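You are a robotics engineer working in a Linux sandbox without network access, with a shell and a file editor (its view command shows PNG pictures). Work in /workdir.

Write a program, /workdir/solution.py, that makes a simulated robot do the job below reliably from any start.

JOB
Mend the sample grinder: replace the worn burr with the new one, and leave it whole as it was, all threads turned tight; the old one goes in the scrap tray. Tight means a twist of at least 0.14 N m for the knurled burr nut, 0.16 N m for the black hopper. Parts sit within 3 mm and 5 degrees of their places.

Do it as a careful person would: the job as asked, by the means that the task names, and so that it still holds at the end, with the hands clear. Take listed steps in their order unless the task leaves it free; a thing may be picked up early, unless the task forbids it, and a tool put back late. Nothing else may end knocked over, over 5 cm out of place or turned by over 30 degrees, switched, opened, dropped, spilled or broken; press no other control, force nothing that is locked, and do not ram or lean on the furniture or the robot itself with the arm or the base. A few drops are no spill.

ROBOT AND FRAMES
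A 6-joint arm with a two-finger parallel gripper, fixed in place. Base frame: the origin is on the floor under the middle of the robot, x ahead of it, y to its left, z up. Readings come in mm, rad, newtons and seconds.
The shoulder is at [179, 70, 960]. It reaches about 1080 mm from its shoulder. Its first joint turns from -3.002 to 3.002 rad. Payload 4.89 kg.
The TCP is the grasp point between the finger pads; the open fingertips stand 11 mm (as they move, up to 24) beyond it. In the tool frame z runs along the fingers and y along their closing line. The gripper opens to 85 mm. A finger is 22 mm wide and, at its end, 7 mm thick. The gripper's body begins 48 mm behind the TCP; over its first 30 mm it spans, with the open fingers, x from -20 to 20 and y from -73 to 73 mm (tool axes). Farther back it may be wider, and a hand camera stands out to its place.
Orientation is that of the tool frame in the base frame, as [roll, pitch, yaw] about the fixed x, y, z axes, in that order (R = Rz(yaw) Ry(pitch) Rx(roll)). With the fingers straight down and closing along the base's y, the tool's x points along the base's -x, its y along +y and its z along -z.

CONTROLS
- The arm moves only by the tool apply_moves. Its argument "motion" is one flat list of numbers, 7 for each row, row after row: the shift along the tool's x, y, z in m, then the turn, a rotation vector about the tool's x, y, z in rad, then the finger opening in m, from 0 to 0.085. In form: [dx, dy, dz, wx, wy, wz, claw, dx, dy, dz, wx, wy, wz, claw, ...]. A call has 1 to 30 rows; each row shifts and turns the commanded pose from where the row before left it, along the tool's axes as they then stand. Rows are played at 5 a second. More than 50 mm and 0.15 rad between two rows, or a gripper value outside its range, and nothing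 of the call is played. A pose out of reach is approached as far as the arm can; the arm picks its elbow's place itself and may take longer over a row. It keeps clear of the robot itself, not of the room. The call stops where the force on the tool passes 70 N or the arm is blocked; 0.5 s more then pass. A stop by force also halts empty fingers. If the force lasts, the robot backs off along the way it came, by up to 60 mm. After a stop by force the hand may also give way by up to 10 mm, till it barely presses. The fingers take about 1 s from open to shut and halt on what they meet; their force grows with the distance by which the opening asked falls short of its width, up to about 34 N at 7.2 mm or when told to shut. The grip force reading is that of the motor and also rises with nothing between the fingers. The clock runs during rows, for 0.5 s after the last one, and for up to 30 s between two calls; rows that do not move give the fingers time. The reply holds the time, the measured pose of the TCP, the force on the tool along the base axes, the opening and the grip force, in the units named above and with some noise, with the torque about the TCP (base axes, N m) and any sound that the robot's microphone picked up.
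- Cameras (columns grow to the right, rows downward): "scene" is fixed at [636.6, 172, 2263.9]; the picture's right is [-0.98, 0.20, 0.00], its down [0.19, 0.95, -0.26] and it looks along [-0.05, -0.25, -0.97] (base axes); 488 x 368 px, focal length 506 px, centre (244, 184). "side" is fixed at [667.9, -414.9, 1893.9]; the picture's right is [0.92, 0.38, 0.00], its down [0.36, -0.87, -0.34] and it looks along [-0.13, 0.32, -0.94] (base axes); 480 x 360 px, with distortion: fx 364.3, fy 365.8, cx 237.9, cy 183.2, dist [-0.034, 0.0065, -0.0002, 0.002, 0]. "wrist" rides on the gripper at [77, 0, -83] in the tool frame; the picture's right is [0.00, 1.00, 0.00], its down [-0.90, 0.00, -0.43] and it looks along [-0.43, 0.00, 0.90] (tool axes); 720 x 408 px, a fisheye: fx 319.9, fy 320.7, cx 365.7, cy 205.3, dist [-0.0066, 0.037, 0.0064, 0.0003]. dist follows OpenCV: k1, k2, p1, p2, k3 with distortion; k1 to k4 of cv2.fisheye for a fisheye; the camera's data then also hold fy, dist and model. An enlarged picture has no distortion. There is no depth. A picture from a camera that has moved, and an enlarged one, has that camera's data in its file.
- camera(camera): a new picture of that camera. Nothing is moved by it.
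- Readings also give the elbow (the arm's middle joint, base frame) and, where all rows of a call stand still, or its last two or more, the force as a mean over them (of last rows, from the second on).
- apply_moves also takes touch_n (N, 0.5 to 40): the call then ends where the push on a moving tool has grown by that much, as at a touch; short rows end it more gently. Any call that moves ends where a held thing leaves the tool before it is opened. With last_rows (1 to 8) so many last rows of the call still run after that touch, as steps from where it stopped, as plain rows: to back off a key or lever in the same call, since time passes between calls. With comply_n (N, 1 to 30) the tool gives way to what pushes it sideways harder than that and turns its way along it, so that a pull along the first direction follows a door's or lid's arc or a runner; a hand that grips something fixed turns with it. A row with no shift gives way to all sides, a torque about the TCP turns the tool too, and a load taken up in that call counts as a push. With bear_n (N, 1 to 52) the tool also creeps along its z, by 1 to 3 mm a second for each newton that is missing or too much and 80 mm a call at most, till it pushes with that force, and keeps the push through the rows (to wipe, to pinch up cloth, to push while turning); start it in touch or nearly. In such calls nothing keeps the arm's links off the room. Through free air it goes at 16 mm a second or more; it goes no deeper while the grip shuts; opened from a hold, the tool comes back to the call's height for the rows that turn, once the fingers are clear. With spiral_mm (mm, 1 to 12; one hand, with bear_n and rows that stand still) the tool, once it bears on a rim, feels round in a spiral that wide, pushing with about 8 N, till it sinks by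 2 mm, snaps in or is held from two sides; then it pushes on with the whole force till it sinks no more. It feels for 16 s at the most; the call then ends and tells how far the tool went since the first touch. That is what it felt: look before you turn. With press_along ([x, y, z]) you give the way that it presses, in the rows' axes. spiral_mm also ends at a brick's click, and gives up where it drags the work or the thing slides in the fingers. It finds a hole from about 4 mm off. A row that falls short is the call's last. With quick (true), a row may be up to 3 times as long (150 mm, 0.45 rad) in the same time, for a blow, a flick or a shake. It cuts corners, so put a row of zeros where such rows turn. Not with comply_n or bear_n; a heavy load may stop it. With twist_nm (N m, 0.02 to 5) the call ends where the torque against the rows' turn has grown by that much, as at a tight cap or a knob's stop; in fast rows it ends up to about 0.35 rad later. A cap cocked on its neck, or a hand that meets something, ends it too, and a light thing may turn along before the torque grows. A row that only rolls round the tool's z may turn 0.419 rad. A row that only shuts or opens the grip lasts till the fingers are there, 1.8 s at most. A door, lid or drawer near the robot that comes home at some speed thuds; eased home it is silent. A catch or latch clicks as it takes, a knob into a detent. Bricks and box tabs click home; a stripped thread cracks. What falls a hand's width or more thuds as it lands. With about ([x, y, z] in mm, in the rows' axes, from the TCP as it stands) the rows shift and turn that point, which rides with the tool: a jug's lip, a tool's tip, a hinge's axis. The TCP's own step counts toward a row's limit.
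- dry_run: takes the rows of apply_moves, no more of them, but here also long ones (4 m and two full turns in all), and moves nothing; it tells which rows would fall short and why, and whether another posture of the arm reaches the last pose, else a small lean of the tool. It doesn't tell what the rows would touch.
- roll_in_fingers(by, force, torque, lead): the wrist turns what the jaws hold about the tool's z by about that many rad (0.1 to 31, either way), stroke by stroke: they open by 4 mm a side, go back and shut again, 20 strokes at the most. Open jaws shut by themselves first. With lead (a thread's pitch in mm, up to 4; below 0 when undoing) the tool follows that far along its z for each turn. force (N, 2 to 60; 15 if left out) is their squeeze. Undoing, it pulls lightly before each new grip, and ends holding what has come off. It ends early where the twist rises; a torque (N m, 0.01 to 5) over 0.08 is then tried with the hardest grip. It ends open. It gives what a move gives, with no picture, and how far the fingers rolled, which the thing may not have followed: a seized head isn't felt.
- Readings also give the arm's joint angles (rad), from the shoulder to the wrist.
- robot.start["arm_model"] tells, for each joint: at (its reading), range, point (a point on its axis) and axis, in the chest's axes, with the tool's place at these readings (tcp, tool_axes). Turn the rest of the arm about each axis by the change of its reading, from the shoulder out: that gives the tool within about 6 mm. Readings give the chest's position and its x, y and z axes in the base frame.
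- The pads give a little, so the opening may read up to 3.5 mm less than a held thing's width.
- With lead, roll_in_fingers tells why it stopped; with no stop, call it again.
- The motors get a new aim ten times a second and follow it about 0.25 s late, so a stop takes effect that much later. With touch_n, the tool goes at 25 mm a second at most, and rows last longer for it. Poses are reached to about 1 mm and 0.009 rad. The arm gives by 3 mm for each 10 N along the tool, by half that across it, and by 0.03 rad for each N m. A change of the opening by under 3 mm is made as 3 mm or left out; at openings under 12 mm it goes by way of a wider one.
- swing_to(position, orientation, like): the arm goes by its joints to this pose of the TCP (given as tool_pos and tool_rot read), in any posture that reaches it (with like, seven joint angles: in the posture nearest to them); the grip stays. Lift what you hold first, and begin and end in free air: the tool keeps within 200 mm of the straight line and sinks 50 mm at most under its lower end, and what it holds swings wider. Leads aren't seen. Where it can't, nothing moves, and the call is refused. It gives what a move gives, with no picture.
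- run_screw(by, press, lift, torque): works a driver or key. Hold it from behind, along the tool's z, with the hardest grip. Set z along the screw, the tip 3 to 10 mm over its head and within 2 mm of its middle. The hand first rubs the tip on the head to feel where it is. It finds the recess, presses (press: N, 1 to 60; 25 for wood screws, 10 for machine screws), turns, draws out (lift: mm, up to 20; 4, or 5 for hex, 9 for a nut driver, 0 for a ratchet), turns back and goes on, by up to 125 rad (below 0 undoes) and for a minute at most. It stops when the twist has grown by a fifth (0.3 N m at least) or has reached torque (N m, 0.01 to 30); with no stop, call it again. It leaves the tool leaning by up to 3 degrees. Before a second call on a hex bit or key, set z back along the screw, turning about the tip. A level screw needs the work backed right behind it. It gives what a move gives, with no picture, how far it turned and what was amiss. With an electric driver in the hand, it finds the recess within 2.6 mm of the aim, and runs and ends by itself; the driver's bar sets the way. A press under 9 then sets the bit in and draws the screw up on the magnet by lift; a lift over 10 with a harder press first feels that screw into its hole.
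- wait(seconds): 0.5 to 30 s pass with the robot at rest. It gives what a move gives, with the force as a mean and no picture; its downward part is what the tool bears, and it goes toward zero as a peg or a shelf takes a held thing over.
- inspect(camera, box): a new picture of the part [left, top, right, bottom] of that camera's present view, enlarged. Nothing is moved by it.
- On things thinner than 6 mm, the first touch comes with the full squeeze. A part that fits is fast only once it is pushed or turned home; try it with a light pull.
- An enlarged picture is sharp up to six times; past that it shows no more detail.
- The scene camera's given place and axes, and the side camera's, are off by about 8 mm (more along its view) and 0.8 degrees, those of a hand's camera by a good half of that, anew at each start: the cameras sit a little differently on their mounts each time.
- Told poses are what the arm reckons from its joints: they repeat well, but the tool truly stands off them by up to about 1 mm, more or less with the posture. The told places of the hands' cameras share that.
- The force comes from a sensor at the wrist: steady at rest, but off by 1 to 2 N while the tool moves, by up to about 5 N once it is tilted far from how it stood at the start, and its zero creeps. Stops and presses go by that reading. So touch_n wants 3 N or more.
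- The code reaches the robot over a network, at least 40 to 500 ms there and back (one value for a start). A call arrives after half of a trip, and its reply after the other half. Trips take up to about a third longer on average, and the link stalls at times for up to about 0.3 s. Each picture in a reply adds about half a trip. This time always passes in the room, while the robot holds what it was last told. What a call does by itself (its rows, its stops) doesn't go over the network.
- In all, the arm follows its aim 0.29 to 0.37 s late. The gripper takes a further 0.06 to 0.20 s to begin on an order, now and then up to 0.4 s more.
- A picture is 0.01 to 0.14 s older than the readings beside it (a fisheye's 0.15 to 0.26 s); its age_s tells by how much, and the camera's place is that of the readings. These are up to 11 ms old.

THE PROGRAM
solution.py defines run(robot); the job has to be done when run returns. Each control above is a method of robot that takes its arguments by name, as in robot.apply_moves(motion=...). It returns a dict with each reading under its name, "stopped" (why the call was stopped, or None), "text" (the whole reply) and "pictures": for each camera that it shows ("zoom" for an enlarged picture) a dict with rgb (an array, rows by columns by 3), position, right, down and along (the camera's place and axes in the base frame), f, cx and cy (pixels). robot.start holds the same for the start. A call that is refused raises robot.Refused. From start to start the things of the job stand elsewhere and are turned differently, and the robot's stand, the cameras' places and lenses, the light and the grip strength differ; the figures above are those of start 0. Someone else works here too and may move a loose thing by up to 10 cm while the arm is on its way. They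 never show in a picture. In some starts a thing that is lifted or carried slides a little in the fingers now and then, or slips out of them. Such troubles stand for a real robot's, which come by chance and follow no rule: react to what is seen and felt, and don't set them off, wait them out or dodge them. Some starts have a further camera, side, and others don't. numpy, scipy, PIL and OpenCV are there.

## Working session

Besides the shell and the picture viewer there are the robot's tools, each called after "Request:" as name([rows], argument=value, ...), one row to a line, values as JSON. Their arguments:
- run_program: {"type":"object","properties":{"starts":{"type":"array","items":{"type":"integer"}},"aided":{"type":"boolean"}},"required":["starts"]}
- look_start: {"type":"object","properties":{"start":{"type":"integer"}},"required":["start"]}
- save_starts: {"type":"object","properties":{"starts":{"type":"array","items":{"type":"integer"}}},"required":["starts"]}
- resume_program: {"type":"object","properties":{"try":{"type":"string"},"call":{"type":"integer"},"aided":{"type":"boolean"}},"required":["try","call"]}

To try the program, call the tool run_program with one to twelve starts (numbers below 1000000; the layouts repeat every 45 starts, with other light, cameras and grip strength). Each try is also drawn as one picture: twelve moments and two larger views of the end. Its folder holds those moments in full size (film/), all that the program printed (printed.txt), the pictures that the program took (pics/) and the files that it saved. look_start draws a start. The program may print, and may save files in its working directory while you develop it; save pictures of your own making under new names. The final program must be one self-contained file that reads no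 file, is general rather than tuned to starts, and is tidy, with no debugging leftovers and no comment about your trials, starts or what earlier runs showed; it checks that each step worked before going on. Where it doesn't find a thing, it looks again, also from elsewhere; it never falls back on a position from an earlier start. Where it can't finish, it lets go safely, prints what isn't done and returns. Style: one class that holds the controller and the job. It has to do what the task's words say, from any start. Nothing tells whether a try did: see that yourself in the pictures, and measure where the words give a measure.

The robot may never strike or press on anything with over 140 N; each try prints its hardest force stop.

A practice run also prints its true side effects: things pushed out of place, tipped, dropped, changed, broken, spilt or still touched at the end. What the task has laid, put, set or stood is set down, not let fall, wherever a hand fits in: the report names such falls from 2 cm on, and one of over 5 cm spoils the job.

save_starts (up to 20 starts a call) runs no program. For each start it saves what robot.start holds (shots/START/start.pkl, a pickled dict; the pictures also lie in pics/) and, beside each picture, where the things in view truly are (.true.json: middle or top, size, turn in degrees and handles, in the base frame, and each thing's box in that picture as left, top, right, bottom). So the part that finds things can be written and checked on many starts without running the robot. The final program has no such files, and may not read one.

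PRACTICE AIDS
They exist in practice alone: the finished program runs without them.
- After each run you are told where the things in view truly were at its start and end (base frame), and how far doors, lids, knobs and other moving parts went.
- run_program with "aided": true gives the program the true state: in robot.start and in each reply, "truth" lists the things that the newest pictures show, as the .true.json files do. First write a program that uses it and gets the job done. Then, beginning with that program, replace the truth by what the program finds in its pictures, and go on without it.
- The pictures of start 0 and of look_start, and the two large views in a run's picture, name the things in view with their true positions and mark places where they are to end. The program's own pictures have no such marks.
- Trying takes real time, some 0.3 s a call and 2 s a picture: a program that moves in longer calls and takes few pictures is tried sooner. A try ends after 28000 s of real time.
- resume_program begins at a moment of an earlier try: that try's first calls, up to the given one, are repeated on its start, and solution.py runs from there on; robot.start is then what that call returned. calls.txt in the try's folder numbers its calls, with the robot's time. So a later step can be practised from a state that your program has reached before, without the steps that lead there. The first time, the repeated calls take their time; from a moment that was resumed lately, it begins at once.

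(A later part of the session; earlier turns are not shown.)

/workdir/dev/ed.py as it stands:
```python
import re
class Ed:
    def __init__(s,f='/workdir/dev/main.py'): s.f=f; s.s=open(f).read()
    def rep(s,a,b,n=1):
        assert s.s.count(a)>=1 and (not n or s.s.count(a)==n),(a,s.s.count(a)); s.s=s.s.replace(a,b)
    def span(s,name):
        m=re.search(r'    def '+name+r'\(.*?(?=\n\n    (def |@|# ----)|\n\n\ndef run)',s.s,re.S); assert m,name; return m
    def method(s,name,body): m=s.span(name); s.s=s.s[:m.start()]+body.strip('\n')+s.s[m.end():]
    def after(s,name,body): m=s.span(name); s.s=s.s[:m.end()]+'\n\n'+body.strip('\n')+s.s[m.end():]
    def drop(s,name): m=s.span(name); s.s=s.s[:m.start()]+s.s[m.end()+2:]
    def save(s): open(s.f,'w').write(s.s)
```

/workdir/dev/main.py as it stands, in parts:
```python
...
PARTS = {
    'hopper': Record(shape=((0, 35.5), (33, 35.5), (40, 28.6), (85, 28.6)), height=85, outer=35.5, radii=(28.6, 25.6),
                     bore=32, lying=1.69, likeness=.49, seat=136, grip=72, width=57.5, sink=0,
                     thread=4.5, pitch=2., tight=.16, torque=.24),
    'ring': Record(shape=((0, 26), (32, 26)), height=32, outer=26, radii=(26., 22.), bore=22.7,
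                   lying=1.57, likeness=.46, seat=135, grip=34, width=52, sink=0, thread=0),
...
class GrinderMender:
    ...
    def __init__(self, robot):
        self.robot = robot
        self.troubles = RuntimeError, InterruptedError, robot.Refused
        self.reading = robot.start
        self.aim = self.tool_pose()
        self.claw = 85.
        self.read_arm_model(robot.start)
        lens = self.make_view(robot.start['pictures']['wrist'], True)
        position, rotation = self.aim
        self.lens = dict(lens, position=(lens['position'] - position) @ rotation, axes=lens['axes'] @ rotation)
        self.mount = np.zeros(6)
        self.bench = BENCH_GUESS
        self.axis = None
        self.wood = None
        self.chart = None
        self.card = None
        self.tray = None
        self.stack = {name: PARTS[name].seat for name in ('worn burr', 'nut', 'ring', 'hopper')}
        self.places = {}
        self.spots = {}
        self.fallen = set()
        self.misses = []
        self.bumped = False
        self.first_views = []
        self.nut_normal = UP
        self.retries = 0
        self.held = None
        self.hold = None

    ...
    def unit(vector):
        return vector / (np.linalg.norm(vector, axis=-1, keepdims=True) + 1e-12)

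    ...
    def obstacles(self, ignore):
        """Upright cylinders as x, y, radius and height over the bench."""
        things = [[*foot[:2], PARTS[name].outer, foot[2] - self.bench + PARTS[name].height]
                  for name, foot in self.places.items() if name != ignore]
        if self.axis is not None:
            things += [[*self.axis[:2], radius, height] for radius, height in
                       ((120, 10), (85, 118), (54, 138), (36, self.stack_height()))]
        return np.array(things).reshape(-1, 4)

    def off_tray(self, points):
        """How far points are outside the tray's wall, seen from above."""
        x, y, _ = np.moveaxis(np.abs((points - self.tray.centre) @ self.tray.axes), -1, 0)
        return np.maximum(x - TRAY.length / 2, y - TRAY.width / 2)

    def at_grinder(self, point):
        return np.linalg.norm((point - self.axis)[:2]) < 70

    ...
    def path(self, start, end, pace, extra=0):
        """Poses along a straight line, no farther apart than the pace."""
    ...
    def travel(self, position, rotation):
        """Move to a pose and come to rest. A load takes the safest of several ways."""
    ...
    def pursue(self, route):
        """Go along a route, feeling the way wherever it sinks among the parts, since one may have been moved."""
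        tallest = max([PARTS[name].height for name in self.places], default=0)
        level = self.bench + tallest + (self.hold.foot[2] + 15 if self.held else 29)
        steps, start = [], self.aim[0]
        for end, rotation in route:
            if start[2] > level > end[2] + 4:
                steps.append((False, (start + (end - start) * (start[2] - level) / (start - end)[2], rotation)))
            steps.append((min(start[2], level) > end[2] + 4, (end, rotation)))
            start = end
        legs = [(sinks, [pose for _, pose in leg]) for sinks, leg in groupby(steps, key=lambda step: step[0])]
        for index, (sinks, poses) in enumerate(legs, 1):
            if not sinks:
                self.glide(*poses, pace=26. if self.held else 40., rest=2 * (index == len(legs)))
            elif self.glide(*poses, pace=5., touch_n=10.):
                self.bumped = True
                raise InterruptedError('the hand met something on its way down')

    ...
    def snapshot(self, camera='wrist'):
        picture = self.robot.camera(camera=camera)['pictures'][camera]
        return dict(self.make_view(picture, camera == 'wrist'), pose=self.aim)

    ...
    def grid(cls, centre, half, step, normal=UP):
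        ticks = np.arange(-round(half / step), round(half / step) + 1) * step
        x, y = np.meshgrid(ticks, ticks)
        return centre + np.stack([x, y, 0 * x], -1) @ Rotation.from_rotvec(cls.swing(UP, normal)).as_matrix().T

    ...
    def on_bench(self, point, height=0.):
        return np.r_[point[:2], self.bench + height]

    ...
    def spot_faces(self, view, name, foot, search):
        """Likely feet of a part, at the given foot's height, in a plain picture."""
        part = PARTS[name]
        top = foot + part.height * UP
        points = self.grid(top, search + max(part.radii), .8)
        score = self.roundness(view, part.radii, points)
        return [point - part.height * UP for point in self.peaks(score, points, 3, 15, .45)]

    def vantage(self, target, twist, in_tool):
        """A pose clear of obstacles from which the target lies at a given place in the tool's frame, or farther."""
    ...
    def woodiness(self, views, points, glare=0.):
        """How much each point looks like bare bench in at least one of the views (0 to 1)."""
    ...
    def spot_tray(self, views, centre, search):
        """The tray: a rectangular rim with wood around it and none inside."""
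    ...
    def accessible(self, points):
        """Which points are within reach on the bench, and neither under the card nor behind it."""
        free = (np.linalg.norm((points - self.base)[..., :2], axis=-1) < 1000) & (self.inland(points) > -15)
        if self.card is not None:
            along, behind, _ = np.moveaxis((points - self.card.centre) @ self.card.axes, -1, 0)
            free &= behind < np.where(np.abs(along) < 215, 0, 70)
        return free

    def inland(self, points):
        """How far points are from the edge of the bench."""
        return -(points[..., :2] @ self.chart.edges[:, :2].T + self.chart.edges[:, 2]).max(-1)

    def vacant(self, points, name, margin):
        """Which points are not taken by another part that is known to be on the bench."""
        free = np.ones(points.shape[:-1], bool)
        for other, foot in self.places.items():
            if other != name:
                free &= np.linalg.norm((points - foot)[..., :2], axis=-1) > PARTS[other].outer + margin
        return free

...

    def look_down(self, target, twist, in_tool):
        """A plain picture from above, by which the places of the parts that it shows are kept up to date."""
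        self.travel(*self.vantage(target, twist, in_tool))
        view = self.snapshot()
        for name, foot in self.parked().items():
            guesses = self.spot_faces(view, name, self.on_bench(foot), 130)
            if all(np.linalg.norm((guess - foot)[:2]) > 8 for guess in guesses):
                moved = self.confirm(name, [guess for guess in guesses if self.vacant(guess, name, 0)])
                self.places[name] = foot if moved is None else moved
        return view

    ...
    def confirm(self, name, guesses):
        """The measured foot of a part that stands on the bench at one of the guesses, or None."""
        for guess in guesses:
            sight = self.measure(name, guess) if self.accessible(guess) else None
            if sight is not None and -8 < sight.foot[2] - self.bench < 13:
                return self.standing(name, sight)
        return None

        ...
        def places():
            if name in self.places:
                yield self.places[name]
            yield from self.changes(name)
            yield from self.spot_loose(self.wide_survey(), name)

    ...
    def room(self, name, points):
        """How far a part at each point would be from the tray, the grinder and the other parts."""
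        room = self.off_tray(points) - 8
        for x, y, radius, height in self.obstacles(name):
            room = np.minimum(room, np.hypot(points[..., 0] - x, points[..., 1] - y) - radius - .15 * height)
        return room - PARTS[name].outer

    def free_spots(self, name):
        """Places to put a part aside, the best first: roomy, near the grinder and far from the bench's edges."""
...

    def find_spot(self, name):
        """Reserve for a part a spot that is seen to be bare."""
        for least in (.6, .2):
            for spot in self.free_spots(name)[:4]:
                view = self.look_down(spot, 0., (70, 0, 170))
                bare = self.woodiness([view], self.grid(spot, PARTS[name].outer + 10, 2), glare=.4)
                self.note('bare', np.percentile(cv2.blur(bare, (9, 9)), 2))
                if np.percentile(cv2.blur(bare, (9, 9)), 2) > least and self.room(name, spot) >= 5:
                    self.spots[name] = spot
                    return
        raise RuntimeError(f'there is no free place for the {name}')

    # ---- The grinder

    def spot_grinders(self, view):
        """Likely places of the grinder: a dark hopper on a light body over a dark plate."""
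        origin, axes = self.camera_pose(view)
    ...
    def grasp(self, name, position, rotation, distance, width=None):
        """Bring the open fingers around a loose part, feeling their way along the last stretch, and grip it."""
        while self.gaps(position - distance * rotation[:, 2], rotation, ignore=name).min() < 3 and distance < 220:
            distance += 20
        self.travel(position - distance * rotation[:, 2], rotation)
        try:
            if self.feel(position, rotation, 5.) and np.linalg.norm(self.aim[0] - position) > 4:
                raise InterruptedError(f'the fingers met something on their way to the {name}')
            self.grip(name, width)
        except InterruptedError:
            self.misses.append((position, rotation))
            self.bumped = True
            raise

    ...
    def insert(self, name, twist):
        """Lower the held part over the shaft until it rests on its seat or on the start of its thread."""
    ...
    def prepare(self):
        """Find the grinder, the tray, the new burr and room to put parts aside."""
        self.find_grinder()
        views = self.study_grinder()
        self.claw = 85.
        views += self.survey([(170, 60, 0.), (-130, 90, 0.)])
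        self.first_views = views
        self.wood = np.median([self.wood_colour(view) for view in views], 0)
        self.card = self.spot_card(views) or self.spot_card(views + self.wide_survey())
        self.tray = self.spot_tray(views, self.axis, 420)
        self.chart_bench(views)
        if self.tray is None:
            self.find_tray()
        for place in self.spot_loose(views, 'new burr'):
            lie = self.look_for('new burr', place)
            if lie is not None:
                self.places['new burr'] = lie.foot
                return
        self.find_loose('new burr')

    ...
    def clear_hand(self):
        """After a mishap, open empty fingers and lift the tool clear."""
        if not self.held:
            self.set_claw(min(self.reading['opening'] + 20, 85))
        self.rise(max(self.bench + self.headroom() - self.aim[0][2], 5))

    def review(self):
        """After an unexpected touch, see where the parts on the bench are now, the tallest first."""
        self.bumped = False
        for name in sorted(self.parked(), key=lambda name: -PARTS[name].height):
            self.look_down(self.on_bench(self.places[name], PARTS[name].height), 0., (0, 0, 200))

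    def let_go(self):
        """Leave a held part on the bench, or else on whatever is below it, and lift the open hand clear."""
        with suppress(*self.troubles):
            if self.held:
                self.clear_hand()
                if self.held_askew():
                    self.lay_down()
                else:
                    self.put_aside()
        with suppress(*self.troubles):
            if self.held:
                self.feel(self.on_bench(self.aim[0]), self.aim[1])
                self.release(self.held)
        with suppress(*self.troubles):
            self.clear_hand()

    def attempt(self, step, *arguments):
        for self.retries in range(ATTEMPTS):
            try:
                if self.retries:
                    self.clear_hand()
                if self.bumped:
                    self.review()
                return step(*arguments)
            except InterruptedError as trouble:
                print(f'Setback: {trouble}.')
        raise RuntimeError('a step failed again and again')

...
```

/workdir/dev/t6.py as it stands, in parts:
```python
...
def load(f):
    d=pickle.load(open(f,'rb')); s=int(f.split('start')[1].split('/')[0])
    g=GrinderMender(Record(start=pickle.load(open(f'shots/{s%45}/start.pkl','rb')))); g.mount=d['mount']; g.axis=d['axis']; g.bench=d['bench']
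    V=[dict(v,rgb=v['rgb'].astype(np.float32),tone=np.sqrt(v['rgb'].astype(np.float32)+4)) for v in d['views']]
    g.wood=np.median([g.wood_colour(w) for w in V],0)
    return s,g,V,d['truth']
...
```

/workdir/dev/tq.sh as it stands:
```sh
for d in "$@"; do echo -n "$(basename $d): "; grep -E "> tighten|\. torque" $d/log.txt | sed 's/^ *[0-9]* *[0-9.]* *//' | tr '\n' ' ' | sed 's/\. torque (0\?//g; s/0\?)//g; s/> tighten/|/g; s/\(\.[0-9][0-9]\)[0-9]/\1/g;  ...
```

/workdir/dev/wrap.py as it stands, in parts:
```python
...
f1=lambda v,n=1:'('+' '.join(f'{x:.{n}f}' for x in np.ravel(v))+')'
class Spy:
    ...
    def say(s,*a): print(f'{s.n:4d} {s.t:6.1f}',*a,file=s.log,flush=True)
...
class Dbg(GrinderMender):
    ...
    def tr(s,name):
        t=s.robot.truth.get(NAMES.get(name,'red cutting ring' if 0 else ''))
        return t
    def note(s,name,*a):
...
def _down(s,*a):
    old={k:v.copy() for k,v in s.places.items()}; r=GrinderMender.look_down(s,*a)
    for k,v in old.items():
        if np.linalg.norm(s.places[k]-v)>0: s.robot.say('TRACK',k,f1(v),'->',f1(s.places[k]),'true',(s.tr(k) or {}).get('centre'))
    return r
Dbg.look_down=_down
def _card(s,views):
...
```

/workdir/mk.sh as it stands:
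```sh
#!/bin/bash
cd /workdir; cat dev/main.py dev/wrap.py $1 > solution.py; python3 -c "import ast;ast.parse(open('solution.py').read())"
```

View /workdir/m.png

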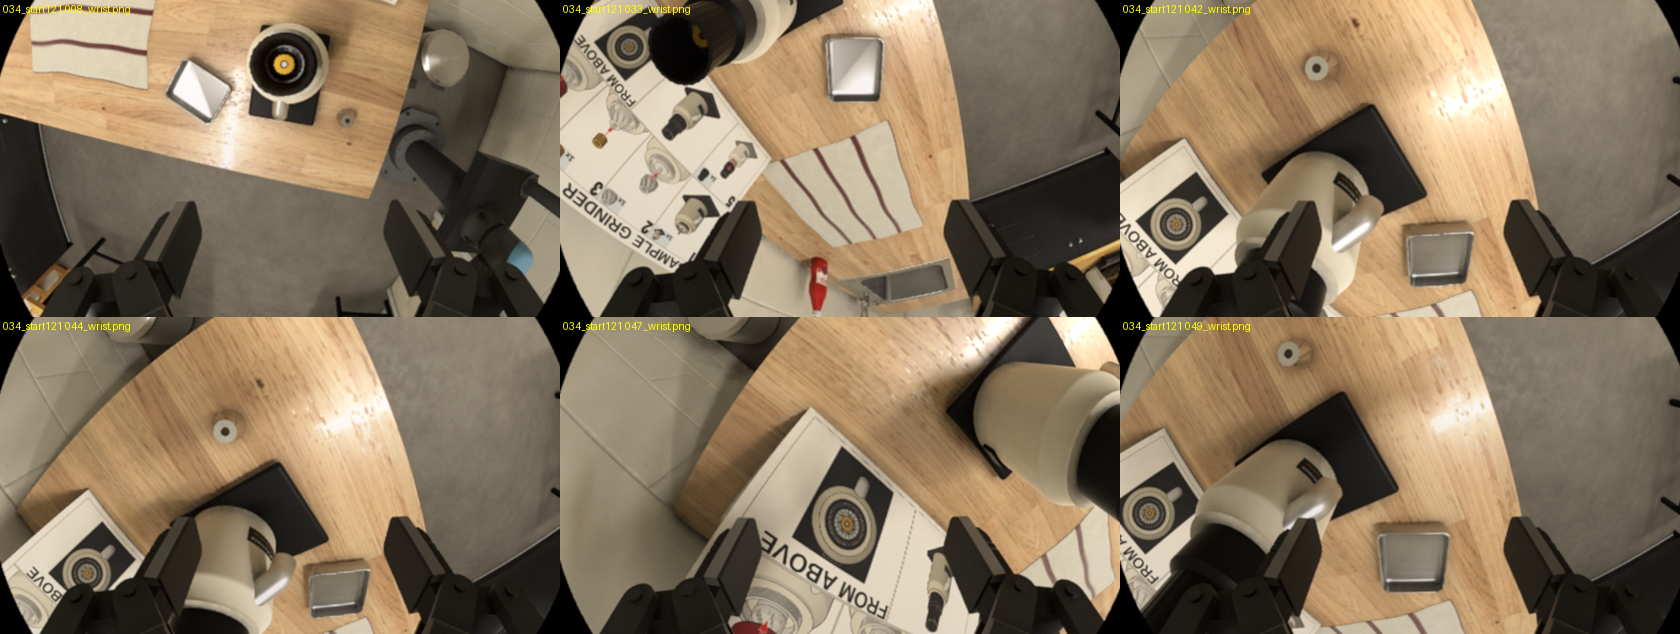

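```bash
cd /workdir && python3 - <<'EOF'
import json,glob,numpy as np
rows=[]
for f in sorted(glob.glob('runs/0[23]*/pics/000_wrist.json')):
    j=json.load(open(f)); rows.append((j['f'],j['cy'],f))
a=np.array([r[:2] for r in rows]); print(len(rows),a.min(0),a.max(0), np.degrees(a[:,1]/a[:,0]).min(), np.degrees(a[:,1]/a[:,0]).max())
for r in rows:
    if 'start121' in r[2] or '032_start76' in r[2]: print(r)
import pickle
from scipy.spatial.transform import Rotation as R
for s in ('034_start121','032_start76','034_start116'):
    print(s,[l.strip()[:120] for l in open(f'runs/{s}/log.txt') if '< study' in l])
    j=json.load(open(f'runs/{s}/pics/000_wrist.json')); print(j['along'],j['position'])
EOF
grep -h -A1 "> find_spot hopper" runs/0[23]*/log.txt | grep bare | sed 's/.*(\(.*\))/\1/' | sort -n | awk '{printf "%s ",$1}' | cut -c1-900
```

```text
86 [319.9 205.3] [319.9 205.3] 36.77031426707034 36.77031426707034
(319.9, 205.3, 'runs/032_start76/pics/000_wrist.json')
(319.9, 205.3, 'runs/034_start121/pics/000_wrist.json')
034_start121 ['26   42.2 < study_grinder mount (-3.2 2.7 12.9) (0.25 0.49 -0.51) axis (770.3 -306.3 909.9)']
[0.428, -0.0008, -0.9038] [311.1, 15.1, 1378.8]
032_start76 ['26   45.5 < study_grinder mount (0.9 0.1 4.7) (0.29 -0.15 0.12) axis (770.2 -306.4 910.1)']
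[0.4291, -0.0018, -0.9032] [250.7, -309.4, 1361.6]
034_start116 ['26   46.8 < study_grinder mount (-1.3 2.2 1.5) (0.22 0.19 -0.04) axis (727.1 -289.0 910.1)']
[0.4306, 0.0007, -0.9025] [224.7, -346.6, 1331.7]
0.162 0.210 0.212 0.249 0.284 0.296 0.335 0.364 0.372 0.399 0.407 0.436 0.473 0.494 0.520 0.520 0.531 0.531 0.531 0.533 0.551 0.558 0.558 0.560 0.568 0.568 0.613 0.644 0.644 0.654 0.666 0.667 0.669 0.673 0.697 0.704 0.715 0.718 0.728 0.732 0.753 0.753 0.769 0.802 0.802 0.802 0.802 0.815 0.817 0.817 0.820 0.827 0.827 0.828 0.829 0.856 0.864 0.877 0.877 0.878 0.889 0.889 0.889 0.914 0.916 0.919 0.924 0.926 0.938 0.942 0.951 0.951 0.951 0.965 0.969 0.970 0.977 0.977 0.984 0.988 0.996 0.997 0.997 0.998 0.998 0.998 0.998 1.000 1.000 1.000 
```

```bash
cd /workdir && cat > dev/p9.py <<'EOF'
import sys; sys.path.insert(0,'/workdir/dev')
from ed import Ed
e=Ed()
e.rep("        self.bumped = False\n        self.first_views","        self.bumps = []\n        self.first_views")
e.rep("""                self.bumped = True
                raise InterruptedError('the hand met""","""                self.bumps.append([*self.aim[0][:2], 35, tallest])
                raise InterruptedError('the hand met""")
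e.rep("""            self.misses.append((position, rotation))
            self.bumped = True
""","""            self.misses.append((position, rotation))
""")
e.rep("        return np.array(things).reshape(-1, 4)","        return np.array(things + self.bumps).reshape(-1, 4)")
e.drop('review')
e.rep("""    def attempt(self, step, *arguments):
""","""    def attempt(self, step, *arguments):
        self.bumps = []
""")
e.rep("""                    self.clear_hand()
                if self.bumped:
                    self.review()
""","""                    self.clear_hand()
                    self.track_parts(self.snapshot())
""")
e.method('look_down','''
    def look_down(self, target, twist, in_tool):
        """A plain picture from above, which also serves to keep track of the parts."""
        self.travel(*self.vantage(target, twist, in_tool))
        view = self.snapshot()
        self.track_parts(view)
        return view
''')
e.method('parked','''
    def track_parts(self, view):
        """Note the new place of each part on the bench that a picture shows to have been moved."""
        for name, foot in self.places.items():
            if name in self.fallen or self.at_grinder(foot) or self.off_tray(foot) < 0:
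                continue
            guesses = self.spot_faces(view, name, self.on_bench(foot), 130)
            if all(np.linalg.norm((guess - foot)[:2]) > 8 for guess in guesses):
                moved = self.confirm(name, [guess for guess in guesses if self.vacant(guess, name, 0)])
                if moved is not None:
                    self.places[name], self.bumps = moved, []
''')
e.rep("self.tray = self.spot_tray(views, self.axis, 420)\n","self.tray = self.spot_tray(views, self.axis, 420) or self.tray\n")
e.method('find_spot','''
    def find_spot(self, name):
        """Reserve for a part a spot that is seen to be bare, or else the one that looks most so."""
        radius = PARTS[name].outer + 8
        looks = []
        for twist in (0., 1.5):
            for spot in self.free_spots(name)[:4]:
                points = self.grid(spot, radius + 8, 2)
                wood = self.woodiness([self.look_down(spot, twist, (45, 0, 180))], points, glare=.4)
                bare = np.percentile(cv2.blur(wood, (9, 9))[np.linalg.norm(points - spot, axis=-1) < radius], 2)
                self.note('bare', bare)
                looks.append((bare - (self.room(name, spot) < 5), spot))
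                merit, self.spots[name] = max(looks, key=lambda look: look[0])
                if merit > .6:
                    return
''')
e.save()
s=open('/workdir/dev/wrap.py').read()
s=s.replace(" review'","'").replace("GrinderMender.look_down(s,*a)","GrinderMender.track_parts(s,*a)").replace("Dbg.look_down=","Dbg.track_parts=")
open('/workdir/dev/wrap.py','w').write(s)
EOF
python3 dev/p9.py; awk 'length>120{print NR": "length": "$0}' dev/main.py
cat > dev/x9.py <<'EOF'


# ---- stale-belief harness: the parked hopper is believed to be up to 100 mm from where it is
class Stale(Dbg):
    def true_hopper(s):
        s.robot.camera(camera='scene'); return s.on_bench(np.array(s.tr('hopper')['centre'],float))
    def fake(s):
        if 'hopper' in s.places and not s.at_grinder(s.places['hopper']):
            real=s.true_hopper(); a=np.arctan2(*(real-s.axis)[1::-1])+s.rng.uniform(-1.5,1.5)
            s.places['hopper']=real+95*np.array([np.cos(a),np.sin(a),0]); s.robot.say('FAKE',f1(real),'->',f1(s.places['hopper']))
    def find_spot(s,name):
        if name=='hopper': s.rng=np.random.default_rng(int(abs(s.robot.start['pictures']['scene']['position'][0]*1000)))
        if name=='nut' and not hasattr(s,'done'):
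            s.done=True; real=s.true_hopper()
            ring=[real+s.rng.uniform(50,70)*np.array([np.cos(a),np.sin(a),0]) for a in np.arange(0,6.28,.3)]
            keep=s.places.pop('hopper')
            spot=max(ring,key=lambda p:min(s.room('nut',p),40)+.3*min(s.inland(p),200)-100*(not s.accessible(p))-.3*max(np.linalg.norm((p-s.base)[:2])-740,0))
            s.spots['nut']=spot; s.places['hopper']=real+95*s.unit(real-spot); s.robot.say('FAKE',f1(real),'->',f1(s.places['hopper']),'spot',f1(spot))
            return
        return Dbg.find_spot(s,name)
    def pick(s,name):
        if name in('new burr','nut') and not s.retries and s.rng.random()<.6: s.fake()
        return Dbg.pick(s,name)
def run(robot):
    spy=Spy(robot); d=Stale(spy); d.run()
EOF
./mk.sh dev/x9.py
```

```text
(no output)
```

Request:
run_program(starts=[116,117,118,119,120,121,135,136], aided=true)

```text
start 116: the program ran to its end; ended at 702 s after 332 calls; force stops 0; side effects: none; picture: runs/035_start116/film.png
truly, at the start (base frame, mm): sample grinder middle [727.0, -266.0, 999.0], turned -179.0 degrees; new burr middle [751.0, -116.0, 922.0], turned -123.0 degrees; red cutting ring middle [727.0, -289.0, 1061.0], turned -179.0 degrees; knurled burr nut middle [727.0, -289.0, 1084.0], turned -179.0 degrees; black hopper middle [727.0, -289.0, 1088.0], turned -179.0 degrees; scrap top [914.0, -113.0, 914.0], turned -158.0 degrees
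truly, at the end (base frame, mm): sample grinder middle [727.0, -266.0, 999.0], turned -178.0 degrees; new burr middle [728.0, -289.0, 1065.0], turned -141.0 degrees; red cutting ring middle [726.0, -289.0, 1061.0], turned 44.0 degrees; knurled burr nut middle [727.0, -289.0, 1084.0], turned 154.0 degrees; black hopper middle [727.0, -289.0, 1089.0], turned 46.0 degrees; worn burr middle [914.0, -114.0, 926.0], turned -178.0 degrees; scrap top [914.0, -113.0, 914.0], turned -158.0 degrees; scrap tray middle [914.0, -113.0, 921.0], turned -158.0 degrees; grinder leaflet middle [805.0, -484.0, 1043.0], turned 175.0 degrees; top sink unit drawer middle [996.0, -272.0, 777.0], slid to 0.0 (shut 0.0, open 475.0)
truly, parts that move: top sink unit drawer slides from 0 (shut) to 475 (open) mm: 0 at the start, 0 to 0 on the way, 0 at the end; second sink unit drawer slides from 0 (shut) to 475 (open) mm: 0 at the start, 0 to 0 on the way, 0 at the end
Setback: the nut is no longer where it was.
The grinder is mended.

start 117: the program ran to its end; ended at 680 s after 342 calls; force stops 0; side effects: none; picture: runs/035_start117/film.png
truly, at the start (base frame, mm): sample grinder middle [754.0, 175.0, 999.0], turned -136.0 degrees; new burr middle [808.0, 301.0, 922.0], turned -135.0 degrees; red cutting ring middle [769.0, 159.0, 1061.0], turned -136.0 degrees; knurled burr nut middle [769.0, 159.0, 1084.0], turned -136.0 degrees; black hopper middle [769.0, 159.0, 1088.0], turned -136.0 degrees; scrap top [704.0, 403.0, 914.0], turned -160.0 degrees
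truly, at the end (base frame, mm): sample grinder middle [753.0, 175.0, 999.0], turned -136.0 degrees; new burr middle [769.0, 159.0, 1065.0], turned -149.0 degrees; black hopper middle [769.0, 159.0, 1089.0], turned 48.0 degrees; worn burr middle [705.0, 404.0, 926.0], turned -71.0 degrees; scrap top [704.0, 403.0, 914.0], turned -160.0 degrees; scrap tray middle [704.0, 403.0, 921.0], turned -160.0 degrees; top sink unit drawer middle [861.0, 336.0, 777.0], slid to 0.0 (shut 0.0, open 475.0); tea towel middle [1075.0, 482.0, 911.0], its own corners [[818.0, 449.0, 911.0], [1030.0, 234.0, 911.0], [1321.0, 513.0, 911.0], [1109.0, 727.0, 911.0]], 100% lying open
truly, parts that move: top sink unit drawer slides from 0 (shut) to 475 (open) mm: 0 at the start, 0 to 0 on the way, 0 at the end; second sink unit drawer slides from 0 (shut) to 475 (open) mm: 0 at the start, 0 to 0 on the way, 0 at the end; third sink unit drawer slides from 0 (shut) to 475 (open) mm: 0 at the start, 0 to 0 on the way, 0 at the end
Setback: the hand met something on its way down.
The grinder is mended.

start 118: the program ran to its end; ended at 754 s after 315 calls; force stops 0; side effects: none; picture: runs/035_start118/film.png
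truly, at the start (base frame, mm): sample grinder middle [627.0, -265.0, 999.0], turned -144.0 degrees; new burr middle [443.0, -196.0, 922.0], turned -162.0 degrees; red cutting ring middle [641.0, -283.0, 1061.0], turned -144.0 degrees; knurled burr nut middle [641.0, -283.0, 1084.0], turned -144.0 degrees; black hopper middle [641.0, -283.0, 1088.0], turned -144.0 degrees; scrap top [814.0, -283.0, 914.0], turned 170.0 degrees
truly, at the end (base frame, mm): sample grinder middle [627.0, -265.0, 999.0], turned -144.0 degrees; new burr middle [641.0, -283.0, 1065.0], turned -156.0 degrees; red cutting ring middle [640.0, -283.0, 1061.0], turned -167.0 degrees; knurled burr nut middle [641.0, -283.0, 1084.0], turned 89.0 degrees; black hopper middle [641.0, -283.0, 1089.0], turned -14.0 degrees; worn burr middle [816.0, -276.0, 926.0], turned -172.0 degrees; scrap top [815.0, -275.0, 914.0], turned 168.0 degrees; scrap tray middle [815.0, -275.0, 921.0], turned 168.0 degrees; grinder leaflet middle [655.0, -540.0, 1043.0], turned -174.0 degrees; tea towel middle [1101.0, -370.0, 911.0], its own corners [[896.0, -212.0, 911.0], [893.0, -513.0, 911.0], [1296.0, -522.0, 911.0], [1298.0, -221.0, 911.0]], 100% lying open; top sink unit drawer middle [846.0, -322.0, 777.0], slid to 0.0 (shut 0.0, open 475.0)
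truly, parts that move: top sink unit drawer slides from 0 (shut) to 475 (open) mm: 0 at the start, 0 to 0 on the way, 0 at the end; second sink unit drawer slides from 0 (shut) to 475 (open) mm: 0 at the start, 0 to 0 on the way, 0 at the end
The grinder is mended.

start 119: the program ran to its end; ended at 697 s after 332 calls; force stops 0; side effects: none; picture: runs/035_start119/film.png
truly, at the start (base frame, mm): sample grinder middle [707.0, -275.0, 999.0], turned -174.0 degrees; new burr middle [567.0, -267.0, 922.0], turned -48.0 degrees; red cutting ring middle [709.0, -298.0, 1061.0], turned -174.0 degrees; knurled burr nut middle [709.0, -298.0, 1084.0], turned -174.0 degrees; black hopper middle [709.0, -298.0, 1088.0], turned -174.0 degrees; worn burr middle [709.0, -298.0, 1065.0], turned -174.0 degrees; scrap top [875.0, -239.0, 914.0], turned 153.0 degrees
truly, at the end (base frame, mm): sample grinder middle [707.0, -275.0, 999.0], turned -174.0 degrees; new burr middle [710.0, -297.0, 1065.0], turned -41.0 degrees; red cutting ring middle [710.0, -298.0, 1061.0], turned -128.0 degrees; knurled burr nut middle [709.0, -298.0, 1084.0], turned 58.0 degrees; black hopper middle [709.0, -298.0, 1089.0], turned 12.0 degrees; worn burr middle [874.0, -241.0, 926.0], turned 110.0 degrees; scrap top [875.0, -239.0, 914.0], turned 153.0 degrees; scrap tray middle [875.0, -239.0, 921.0], turned 153.0 degrees; grinder leaflet middle [735.0, -554.0, 1043.0], turned 178.0 degrees; top sink unit drawer middle [946.0, -372.0, 777.0], slid to 0.0 (shut 0.0, open 475.0); tea towel middle [1201.0, -420.0, 911.0], its own corners [[996.0, -262.0, 911.0], [993.0, -563.0, 911.0], [1396.0, -572.0, 911.0], [1398.0, -271.0, 911.0]], 100% lying open
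truly, parts that move: top sink unit drawer slides from 0 (shut) to 475 (open) mm: 0 at the start, 0 to 0 on the way, 0 at the end; second sink unit drawer slides from 0 (shut) to 475 (open) mm: 0 at the start, 0 to 0 on the way, 0 at the end
Setback: the hand met something on its way down.
The grinder is mended.

start 120: the program ran to its end; ended at 611 s after 320 calls; force stops 0; side effects: none; picture: runs/035_start120/film.png
truly, at the start (base frame, mm): sample grinder middle [238.0, -616.0, 999.0], turned 152.0 degrees; new burr middle [167.0, -480.0, 922.0], turned 108.0 degrees; red cutting ring middle [228.0, -636.0, 1061.0], turned 152.0 degrees; knurled burr nut middle [228.0, -636.0, 1084.0], turned 152.0 degrees; black hopper middle [228.0, -636.0, 1088.0], turned 152.0 degrees; worn burr middle [228.0, -636.0, 1065.0], turned 152.0 degrees; scrap top [409.0, -754.0, 914.0], turned 150.0 degrees
truly, at the end (base frame, mm): sample grinder middle [238.0, -616.0, 999.0], turned 152.0 degrees; new burr middle [228.0, -637.0, 1065.0], turned 113.0 degrees; red cutting ring middle [227.0, -636.0, 1061.0], turned 152.0 degrees; knurled burr nut middle [228.0, -636.0, 1084.0], turned -172.0 degrees; black hopper middle [228.0, -636.0, 1089.0], turned 28.0 degrees; worn burr middle [409.0, -753.0, 926.0], turned 97.0 degrees; scrap top [409.0, -754.0, 914.0], turned 150.0 degrees; scrap tray middle [409.0, -754.0, 921.0], turned 150.0 degrees; grinder leaflet middle [132.0, -810.0, 1043.0], turned 135.0 degrees; tea towel middle [552.0, -1005.0, 911.0], its own corners [[519.0, -748.0, 911.0], [304.0, -959.0, 911.0], [583.0, -1250.0, 911.0], [797.0, -1039.0, 911.0]], 100% lying open; top sink unit drawer middle [406.0, -790.0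, 777.0], slid to 0.0 (shut 0.0, open 475.0)
truly, parts that move: top sink unit drawer slides from 0 (shut) to 475 (open) mm: 0 at the start, 0 to 0 on the way, 0 at the end; second sink unit drawer slides from 0 (shut) to 475 (open) mm: 0 at the start, 0 to 0 on the way, 0 at the end
Setback: the hand met something on its way down.
The grinder is mended.

start 121: the program ran to its end; ended at 649 s after 327 calls; force stops 0; side effects: none; picture: runs/035_start121/film.png
truly, at the start (base frame, mm): sample grinder middle [770.0, -284.0, 999.0], turned -178.0 degrees; new burr middle [652.0, -231.0, 922.0], turned -126.0 degrees; red cutting ring middle [771.0, -306.0, 1061.0], turned -178.0 degrees; knurled burr nut middle [771.0, -306.0, 1084.0], turned -178.0 degrees; black hopper middle [771.0, -306.0, 1088.0], turned -178.0 degrees; worn burr middle [771.0, -306.0, 1065.0], turned -178.0 degrees; scrap top [927.0, -227.0, 914.0], turned 157.0 degrees
truly, at the end (base frame, mm): sample grinder middle [770.0, -284.0, 999.0], turned -178.0 degrees; new burr middle [771.0, -307.0, 1065.0], turned -130.0 degrees; red cutting ring middle [771.0, -306.0, 1061.0], turned 136.0 degrees; knurled burr nut middle [771.0, -306.0, 1084.0], turned 103.0 degrees; black hopper middle [771.0, -306.0, 1089.0], turned 57.0 degrees; worn burr middle [927.0, -229.0, 926.0], turned 72.0 degrees; scrap top [927.0, -227.0, 914.0], turned 157.0 degrees; scrap tray middle [927.0, -227.0, 921.0], turned 157.0 degrees; grinder leaflet middle [825.0, -556.0, 1043.0], turned 179.0 degrees; top sink unit drawer middle [996.0, -322.0, 777.0], slid to 0.0 (shut 0.0, open 475.0); tea towel middle [1251.0, -370.0, 911.0], its own corners [[1046.0, -212.0, 911.0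], [1043.0, -513.0, 911.0], [1446.0, -522.0, 911.0], [1448.0, -221.0, 911.0]], 100% lying open
truly, parts that move: top sink unit drawer slides from 0 (shut) to 475 (open) mm: 0 at the start, 0 to 0 on the way, 0 at the end; second sink unit drawer slides from 0 (shut) to 475 (open) mm: 0 at the start, 0 to 0 on the way, 0 at the end
Setback: the hand met something on its way down.
The grinder is mended.

start 135: the program ran to its end; ended at 771 s after 355 calls; force stops 0; side effects: none; picture: runs/035_start135/film.png
truly, at the start (base frame, mm): sample grinder middle [604.0, -240.0, 999.0], turned -179.0 degrees; new burr middle [485.0, -97.0, 922.0], turned -167.0 degrees; red cutting ring middle [605.0, -262.0, 1061.0], turned -179.0 degrees; knurled burr nut middle [605.0, -262.0, 1084.0], turned -179.0 degrees; black hopper middle [605.0, -262.0, 1088.0], turned -179.0 degrees; worn burr middle [605.0, -262.0, 1065.0], turned -179.0 degrees; scrap top [790.0, -180.0, 914.0], turned -153.0 degrees
truly, at the end (base frame, mm): sample grinder middle [604.0, -240.0, 999.0], turned -179.0 degrees; new burr middle [605.0, -263.0, 1065.0], turned -173.0 degrees; black hopper middle [605.0, -262.0, 1089.0], turned 53.0 degrees; worn burr middle [790.0, -181.0, 926.0], turned -167.0 degrees; scrap top [790.0, -180.0, 914.0], turned -153.0 degrees; scrap tray middle [790.0, -180.0, 921.0], turned -153.0 degrees; grinder leaflet middle [652.0, -485.0, 1043.0], turned -176.0 degrees; top sink unit drawer middle [846.0, -272.0, 777.0], slid to 0.0 (shut 0.0, open 475.0); tea towel middle [1101.0, -320.0, 911.0], its own corners [[896.0, -162.0, 911.0], [893.0, -463.0, 911.0], [1296.0, -472.0, 911.0], [1298.0, -171.0, 911.0]], 100% lying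 open
truly, parts that move: top sink unit drawer slides from 0 (shut) to 475 (open) mm: 0 at the start, 0 to 0 on the way, 0 at the end; second sink unit drawer slides from 0 (shut) to 475 (open) mm: 0 at the start, 0 to 0 on the way, 0 at the end
Setback: the hand met something on its way down.
Setback: the new burr slipped out of the fingers.
The grinder is mended.

start 136: the program ran to its end; ended at 638 s after 337 calls; force stops 0; side effects: none; picture: runs/035_start136/film.png
truly, at the start (base frame, mm): sample grinder middle [658.0, -380.0, 999.0], turned -180.0 degrees; new burr middle [550.0, -195.0, 922.0], turned -132.0 degrees; red cutting ring middle [658.0, -402.0, 1061.0], turned -180.0 degrees; knurled burr nut middle [658.0, -402.0, 1084.0], turned -180.0 degrees; black hopper middle [658.0, -402.0, 1088.0], turned -180.0 degrees; scrap top [757.0, -221.0, 914.0], turned -164.0 degrees
truly, at the end (base frame, mm): sample grinder middle [658.0, -380.0, 999.0], turned -180.0 degrees; new burr middle [658.0, -403.0, 1065.0], turned -140.0 degrees; knurled burr nut middle [658.0, -402.0, 1084.0], turned 153.0 degrees; black hopper middle [658.0, -402.0, 1089.0], turned 33.0 degrees; worn burr middle [759.0, -223.0, 926.0], turned 179.0 degrees; scrap top [757.0, -221.0, 914.0], turned -164.0 degrees; scrap tray middle [757.0, -221.0, 921.0], turned -164.0 degrees; top sink unit drawer middle [846.0, -372.0, 777.0], slid to 0.0 (shut 0.0, open 475.0); grinder leaflet middle [650.0, -603.0, 1043.0], turned -177.0 degrees
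truly, parts that move: top sink unit drawer slides from 0 (shut) to 475 (open) mm: 0 at the start, 0 to 0 on the way, 0 at the end; second sink unit drawer slides from 0 (shut) to 475 (open) mm: 0 at the start, 0 to 0 on the way, 0 at the end
The grinder is mended.
```

```bash
cd /workdir && cp dev/main.py dev/main_v8.py; for s in 116 117 118 119 120 121 135 136; do echo == $s; grep "FAKE\|TRACK\|touch_n': 10" runs/035_start$s/log.txt | cut -c1-150; grep bare runs/035_start$s/log.txt | sed 's/.*(\(.*\))/\1/' | tr '\n' ' '; echo; done; grep -n "tray \|> set_down\|> pick\|m hopper" runs/035_start118/log.txt | cut -c1-170
```

```text
== 116
  80  172.2 FAKE (643.0 -109.0 910.1) -> (689.6 -26.2 910.1) spot (615.7 -157.6 910.1)
 154  329.0 FAKE (627.0 -102.0 910.1) -> (590.5 -14.3 910.1)
 178  372.5 FAKE (627.0 -102.0 910.1) -> (631.7 -7.1 910.1)
 181  376.3 TRACK hopper (631.7 -7.1 910.1) -> (627.1 -102.8 910.1) true [627.0, -102.0, 952.0]
 191  396.3 TRACK nut (616.2 -158.1 910.1) -> (593.6 -250.4 910.1) true [594.0, -250.0, 917.0]
0.994 1.000 
== 117
  77  163.4 FAKE (578.0 194.0 910.3) -> (518.9 119.6 910.3) spot (610.8 235.3 910.3)
 119  262.4    ~ {'touch_n': 10.0} stopped in row 5: touch p (611.1 234.9 974.3) F (0.0 0.3 1.5) op 20.4
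 122  265.4 TRACK hopper (518.9 119.6 910.3) -> (577.8 192.1 910.3) true [577.0, 192.0, 952.0]
 161  339.1 FAKE (577.0 192.0 910.3) -> (555.7 284.6 910.3)
 275  547.7 TRACK hopper (555.7 284.6 910.3) -> (577.7 192.3 910.3) true [577.0, 192.0, 952.0]
1.000 1.000 1.000 
== 118
  79  190.1 FAKE (773.0 -379.0 910.5) -> (842.0 -313.7 910.5) spot (735.9 -414.1 910.5)
 175  420.1 FAKE (787.0 -349.0 910.5) -> (846.5 -275.0 910.5)
0.944 1.000 
== 119
  77  167.1 FAKE (565.0 -190.0 910.9) -> (486.6 -243.6 910.9) spot (610.4 -159.0 910.9)
 117  266.8    ~ {'touch_n': 10.0} stopped in row 10: touch p (578.1 -200.5 1021.3) F (0.5 0.4 1.4) op 19.9
 120  269.3 TRACK hopper (486.6 -243.6 910.9) -> (567.6 -187.1 910.9) true [567.0, -187.0, 952.0]
 181  387.6 FAKE (567.0 -187.0 910.9) -> (520.8 -104.0 910.9)
 286  596.0 TRACK hopper (520.8 -104.0 910.9) -> (566.7 -186.6 910.9) true [567.0, -187.0, 952.0]
1.000 0.997 1.000 
== 120
  79  157.8 FAKE (432.0 -624.0 910.0) -> (480.0 -706.0 910.0) spot (397.3 -564.7 910.0)
 119  248.7    ~ {'touch_n': 10.0} stopped in row 9: touch p (393.1 -626.3 1019.0) F (0.4 -0.9 -0.9) op 20.8
 122  251.0 TRACK hopper (480.0 -706.0 910.0) -> (432.1 -619.6 910.0) true [432.0, -621.0, 952.0]
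 155  308.2 FAKE (432.0 -621.0 910.0) -> (459.4 -712.0 910.0)
 158  311.2 TRACK hopper (459.4 -712.0 910.0) -> (431.1 -618.3 910.0) true [432.0, -621.0, 952.0]
 180  345.9 FAKE (432.0 -621.0 910.0) -> (490.9 -695.6 910.0)
 183  349.2 TRACK hopper (490.9 -695.6 910.0) -> (432.2 -619.4 910.0) true [432.0, -621.0, 952.0]
0.996 1.000 
== 121
  77  155.5 FAKE (674.0 -151.0 909.9) -> (767.8 -136.0 909.9) spot (623.2 -159.1 909.9)
 117  248.2    ~ {'touch_n': 10.0} stopped in row 7: touch p (640.8 -176.5 1019.0) F (0.4 0.4 1.1) op 20.5
 120  250.5 TRACK hopper (767.8 -136.0 909.9) -> (673.5 -149.9 909.9) true [673.0, -150.0, 952.0]
1.000 1.000 1.000 
== 135
  77  172.3 FAKE (808.0 -310.0 910.8) -> (877.0 -244.7 910.8) spot (769.9 -346.1 910.8)
 123  280.7    ~ {'touch_n': 10.0} stopped in row 4: touch p (768.9 -346.0 980.6) F (-0.3 -0.8 0.6) op 20.5
 126  283.8 TRACK hopper (877.0 -244.7 910.8) -> (810.4 -311.2 910.8) true [811.0, -311.0, 952.0]
 162  358.9 FAKE (811.0 -311.0 910.8) -> (903.5 -289.3 910.8)
 207  458.2 FAKE (811.0 -311.0 910.8) -> (837.5 -402.2 910.8)
 210  462.6 TRACK hopper (837.5 -402.2 910.8) -> (810.2 -311.2 910.8) true [811.0, -311.0, 952.0]
1.000 1.000 1.000 
== 136
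  77  156.9 FAKE (503.0 -282.0 910.8) -> (412.2 -310.1 910.8) spot (559.9 -264.4 910.8)
 153  306.1 FAKE (503.0 -282.0 910.8) -> (490.0 -187.9 910.8)
 156  309.8 TRACK hopper (490.0 -187.9 910.8) -> (503.2 -281.3 910.8) true [503.0, -282.0, 952.0]
 178  346.2 FAKE (503.0 -282.0 910.8) -> (536.3 -193.0 910.8)
 181  349.7 TRACK hopper (536.3 -193.0 910.8) -> (503.5 -281.2 910.8) true [503.0, -282.0, 952.0]
1.000 1.000 
13:  30   61.0    . tray (1.114)
15:  33   70.6 < prepare card ('(647.5 -438.7 910.5)', '(0.14 -0.99)', 2.04) true [654.0, -533.0, 1043.0] tray (814.0 -282.7 932.5) 1.11 true [814.0, -283.0, 914.0]
27:  53  129.2 > set_down (773.5 -378.7 910.5) (0.8) (7.0)
29:  56  136.2    m hopper r=0.72 q=0.98 c=(774.0 -378.5 1018.8) n=(-0.3 -0.1) err(1.2 0.6 0.3) truetilt 0 (-0.12 -0.24)True
30:  57  136.2    m hopper r=0.73 q=0.98 c=(774.1 -378.5 1018.7) n=(-0.3 -0.2) err(1.3 0.7 0.2) truetilt 0 (-0.13 -0.24)True
40:  68  166.7 > set_down (485.5 -390.7 910.5) (-0.4) (7.0)
60: 117  293.1 > set_down (735.9 -414.1 910.5) (-1.2) (7.0)
67: 131  324.7    . tray (1.063)
68: 131  324.7 < find_tray tray (816.5 -275.2 932.5) 1.06 true [815.0, -275.0, 914.0]
73: 137  341.0 > set_down (816.5 -275.2 914.5) (-0.6)
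80: 148  365.5    . tray (1.060)
81: 148  365.5 < find_tray tray (816.5 -275.2 932.5) 1.06 true [815.0, -275.0, 914.0]
87: 151  370.0 > pick new burr
104: 175  420.1 > pick nut
135: 246  592.1 > pick ring
151: 268  640.1 > pick hopper
153: 271  644.2    m hopper r=0.77 q=0.99 c=(787.8 -347.9 995.5) n=(0.0 0.0) err(0.8 1.1 1.0) truetilt 0 (-0.15 -0.23)True
154: 273  649.0    m hopper r=0.79 q=0.98 c=(788.1 -348.6 995.1) n=(0.0 0.0) err(1.1 0.4 0.6) truetilt 0 (-0.15 -0.23)True
156: 279  666.9    m hopper r=0.73 q=0.99 c=(640.8 -282.7 1200.8) n=(-0.5 -0.0) err(1.2 0.3 0.3) truetilt 0 (-0.13 -0.24)True
157: 280  666.9    m hopper r=0.75 q=0.99 c=(640.7 -282.8 1200.9) n=(-0.5 -0.0) err(1.1 0.3 0.4) truetilt 0 (-0.12 -0.23)True
174: 310  744.6    m hopper r=0.81 q=0.96 c=(641.5 -282.8 1131.6) n=(0.2 0.1) err(0.3 0.1 0.1) truetilt 0 (-0.14 -0.24)True
177: 312  748.7    . tray (1.097)
178: 312  748.7 < find_tray tray (816.5 -275.2 932.5) 1.10 true [815.0, -275.0, 914.0]
```

View /workdir/runs/035_start118/film.png

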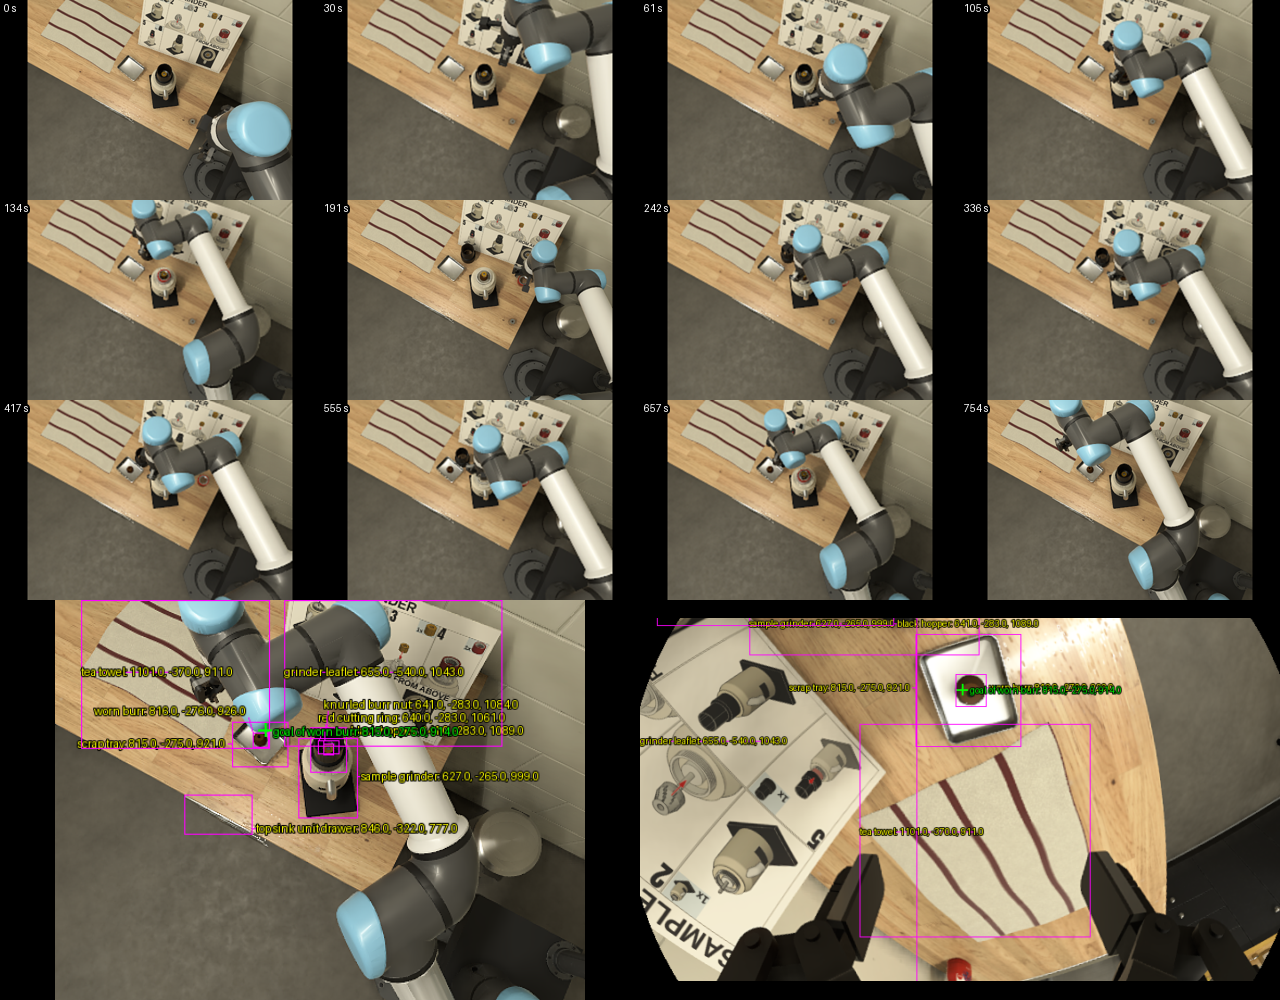

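```bash
cd /workdir && python3 - <<'EOF'
import sys; sys.path.insert(0,'/workdir/dev')
from ed import Ed
e=Ed()
e.rep("""            self.travel(*self.vantage(foot, twist, (66, 0, distance + extra)))
            for guess in self.spot_faces(self.snapshot(), name, foot, 130) if extra else [foot]:
""","""            view = self.look_down(foot, twist, (66, 0, distance + extra))
            for guess in self.spot_faces(view, name, foot, 130) if extra else [foot]:
""")
e.save()
EOF
./mk.sh; cp dev/main.py dev/main_v8.py
```

```text
(no output)
```

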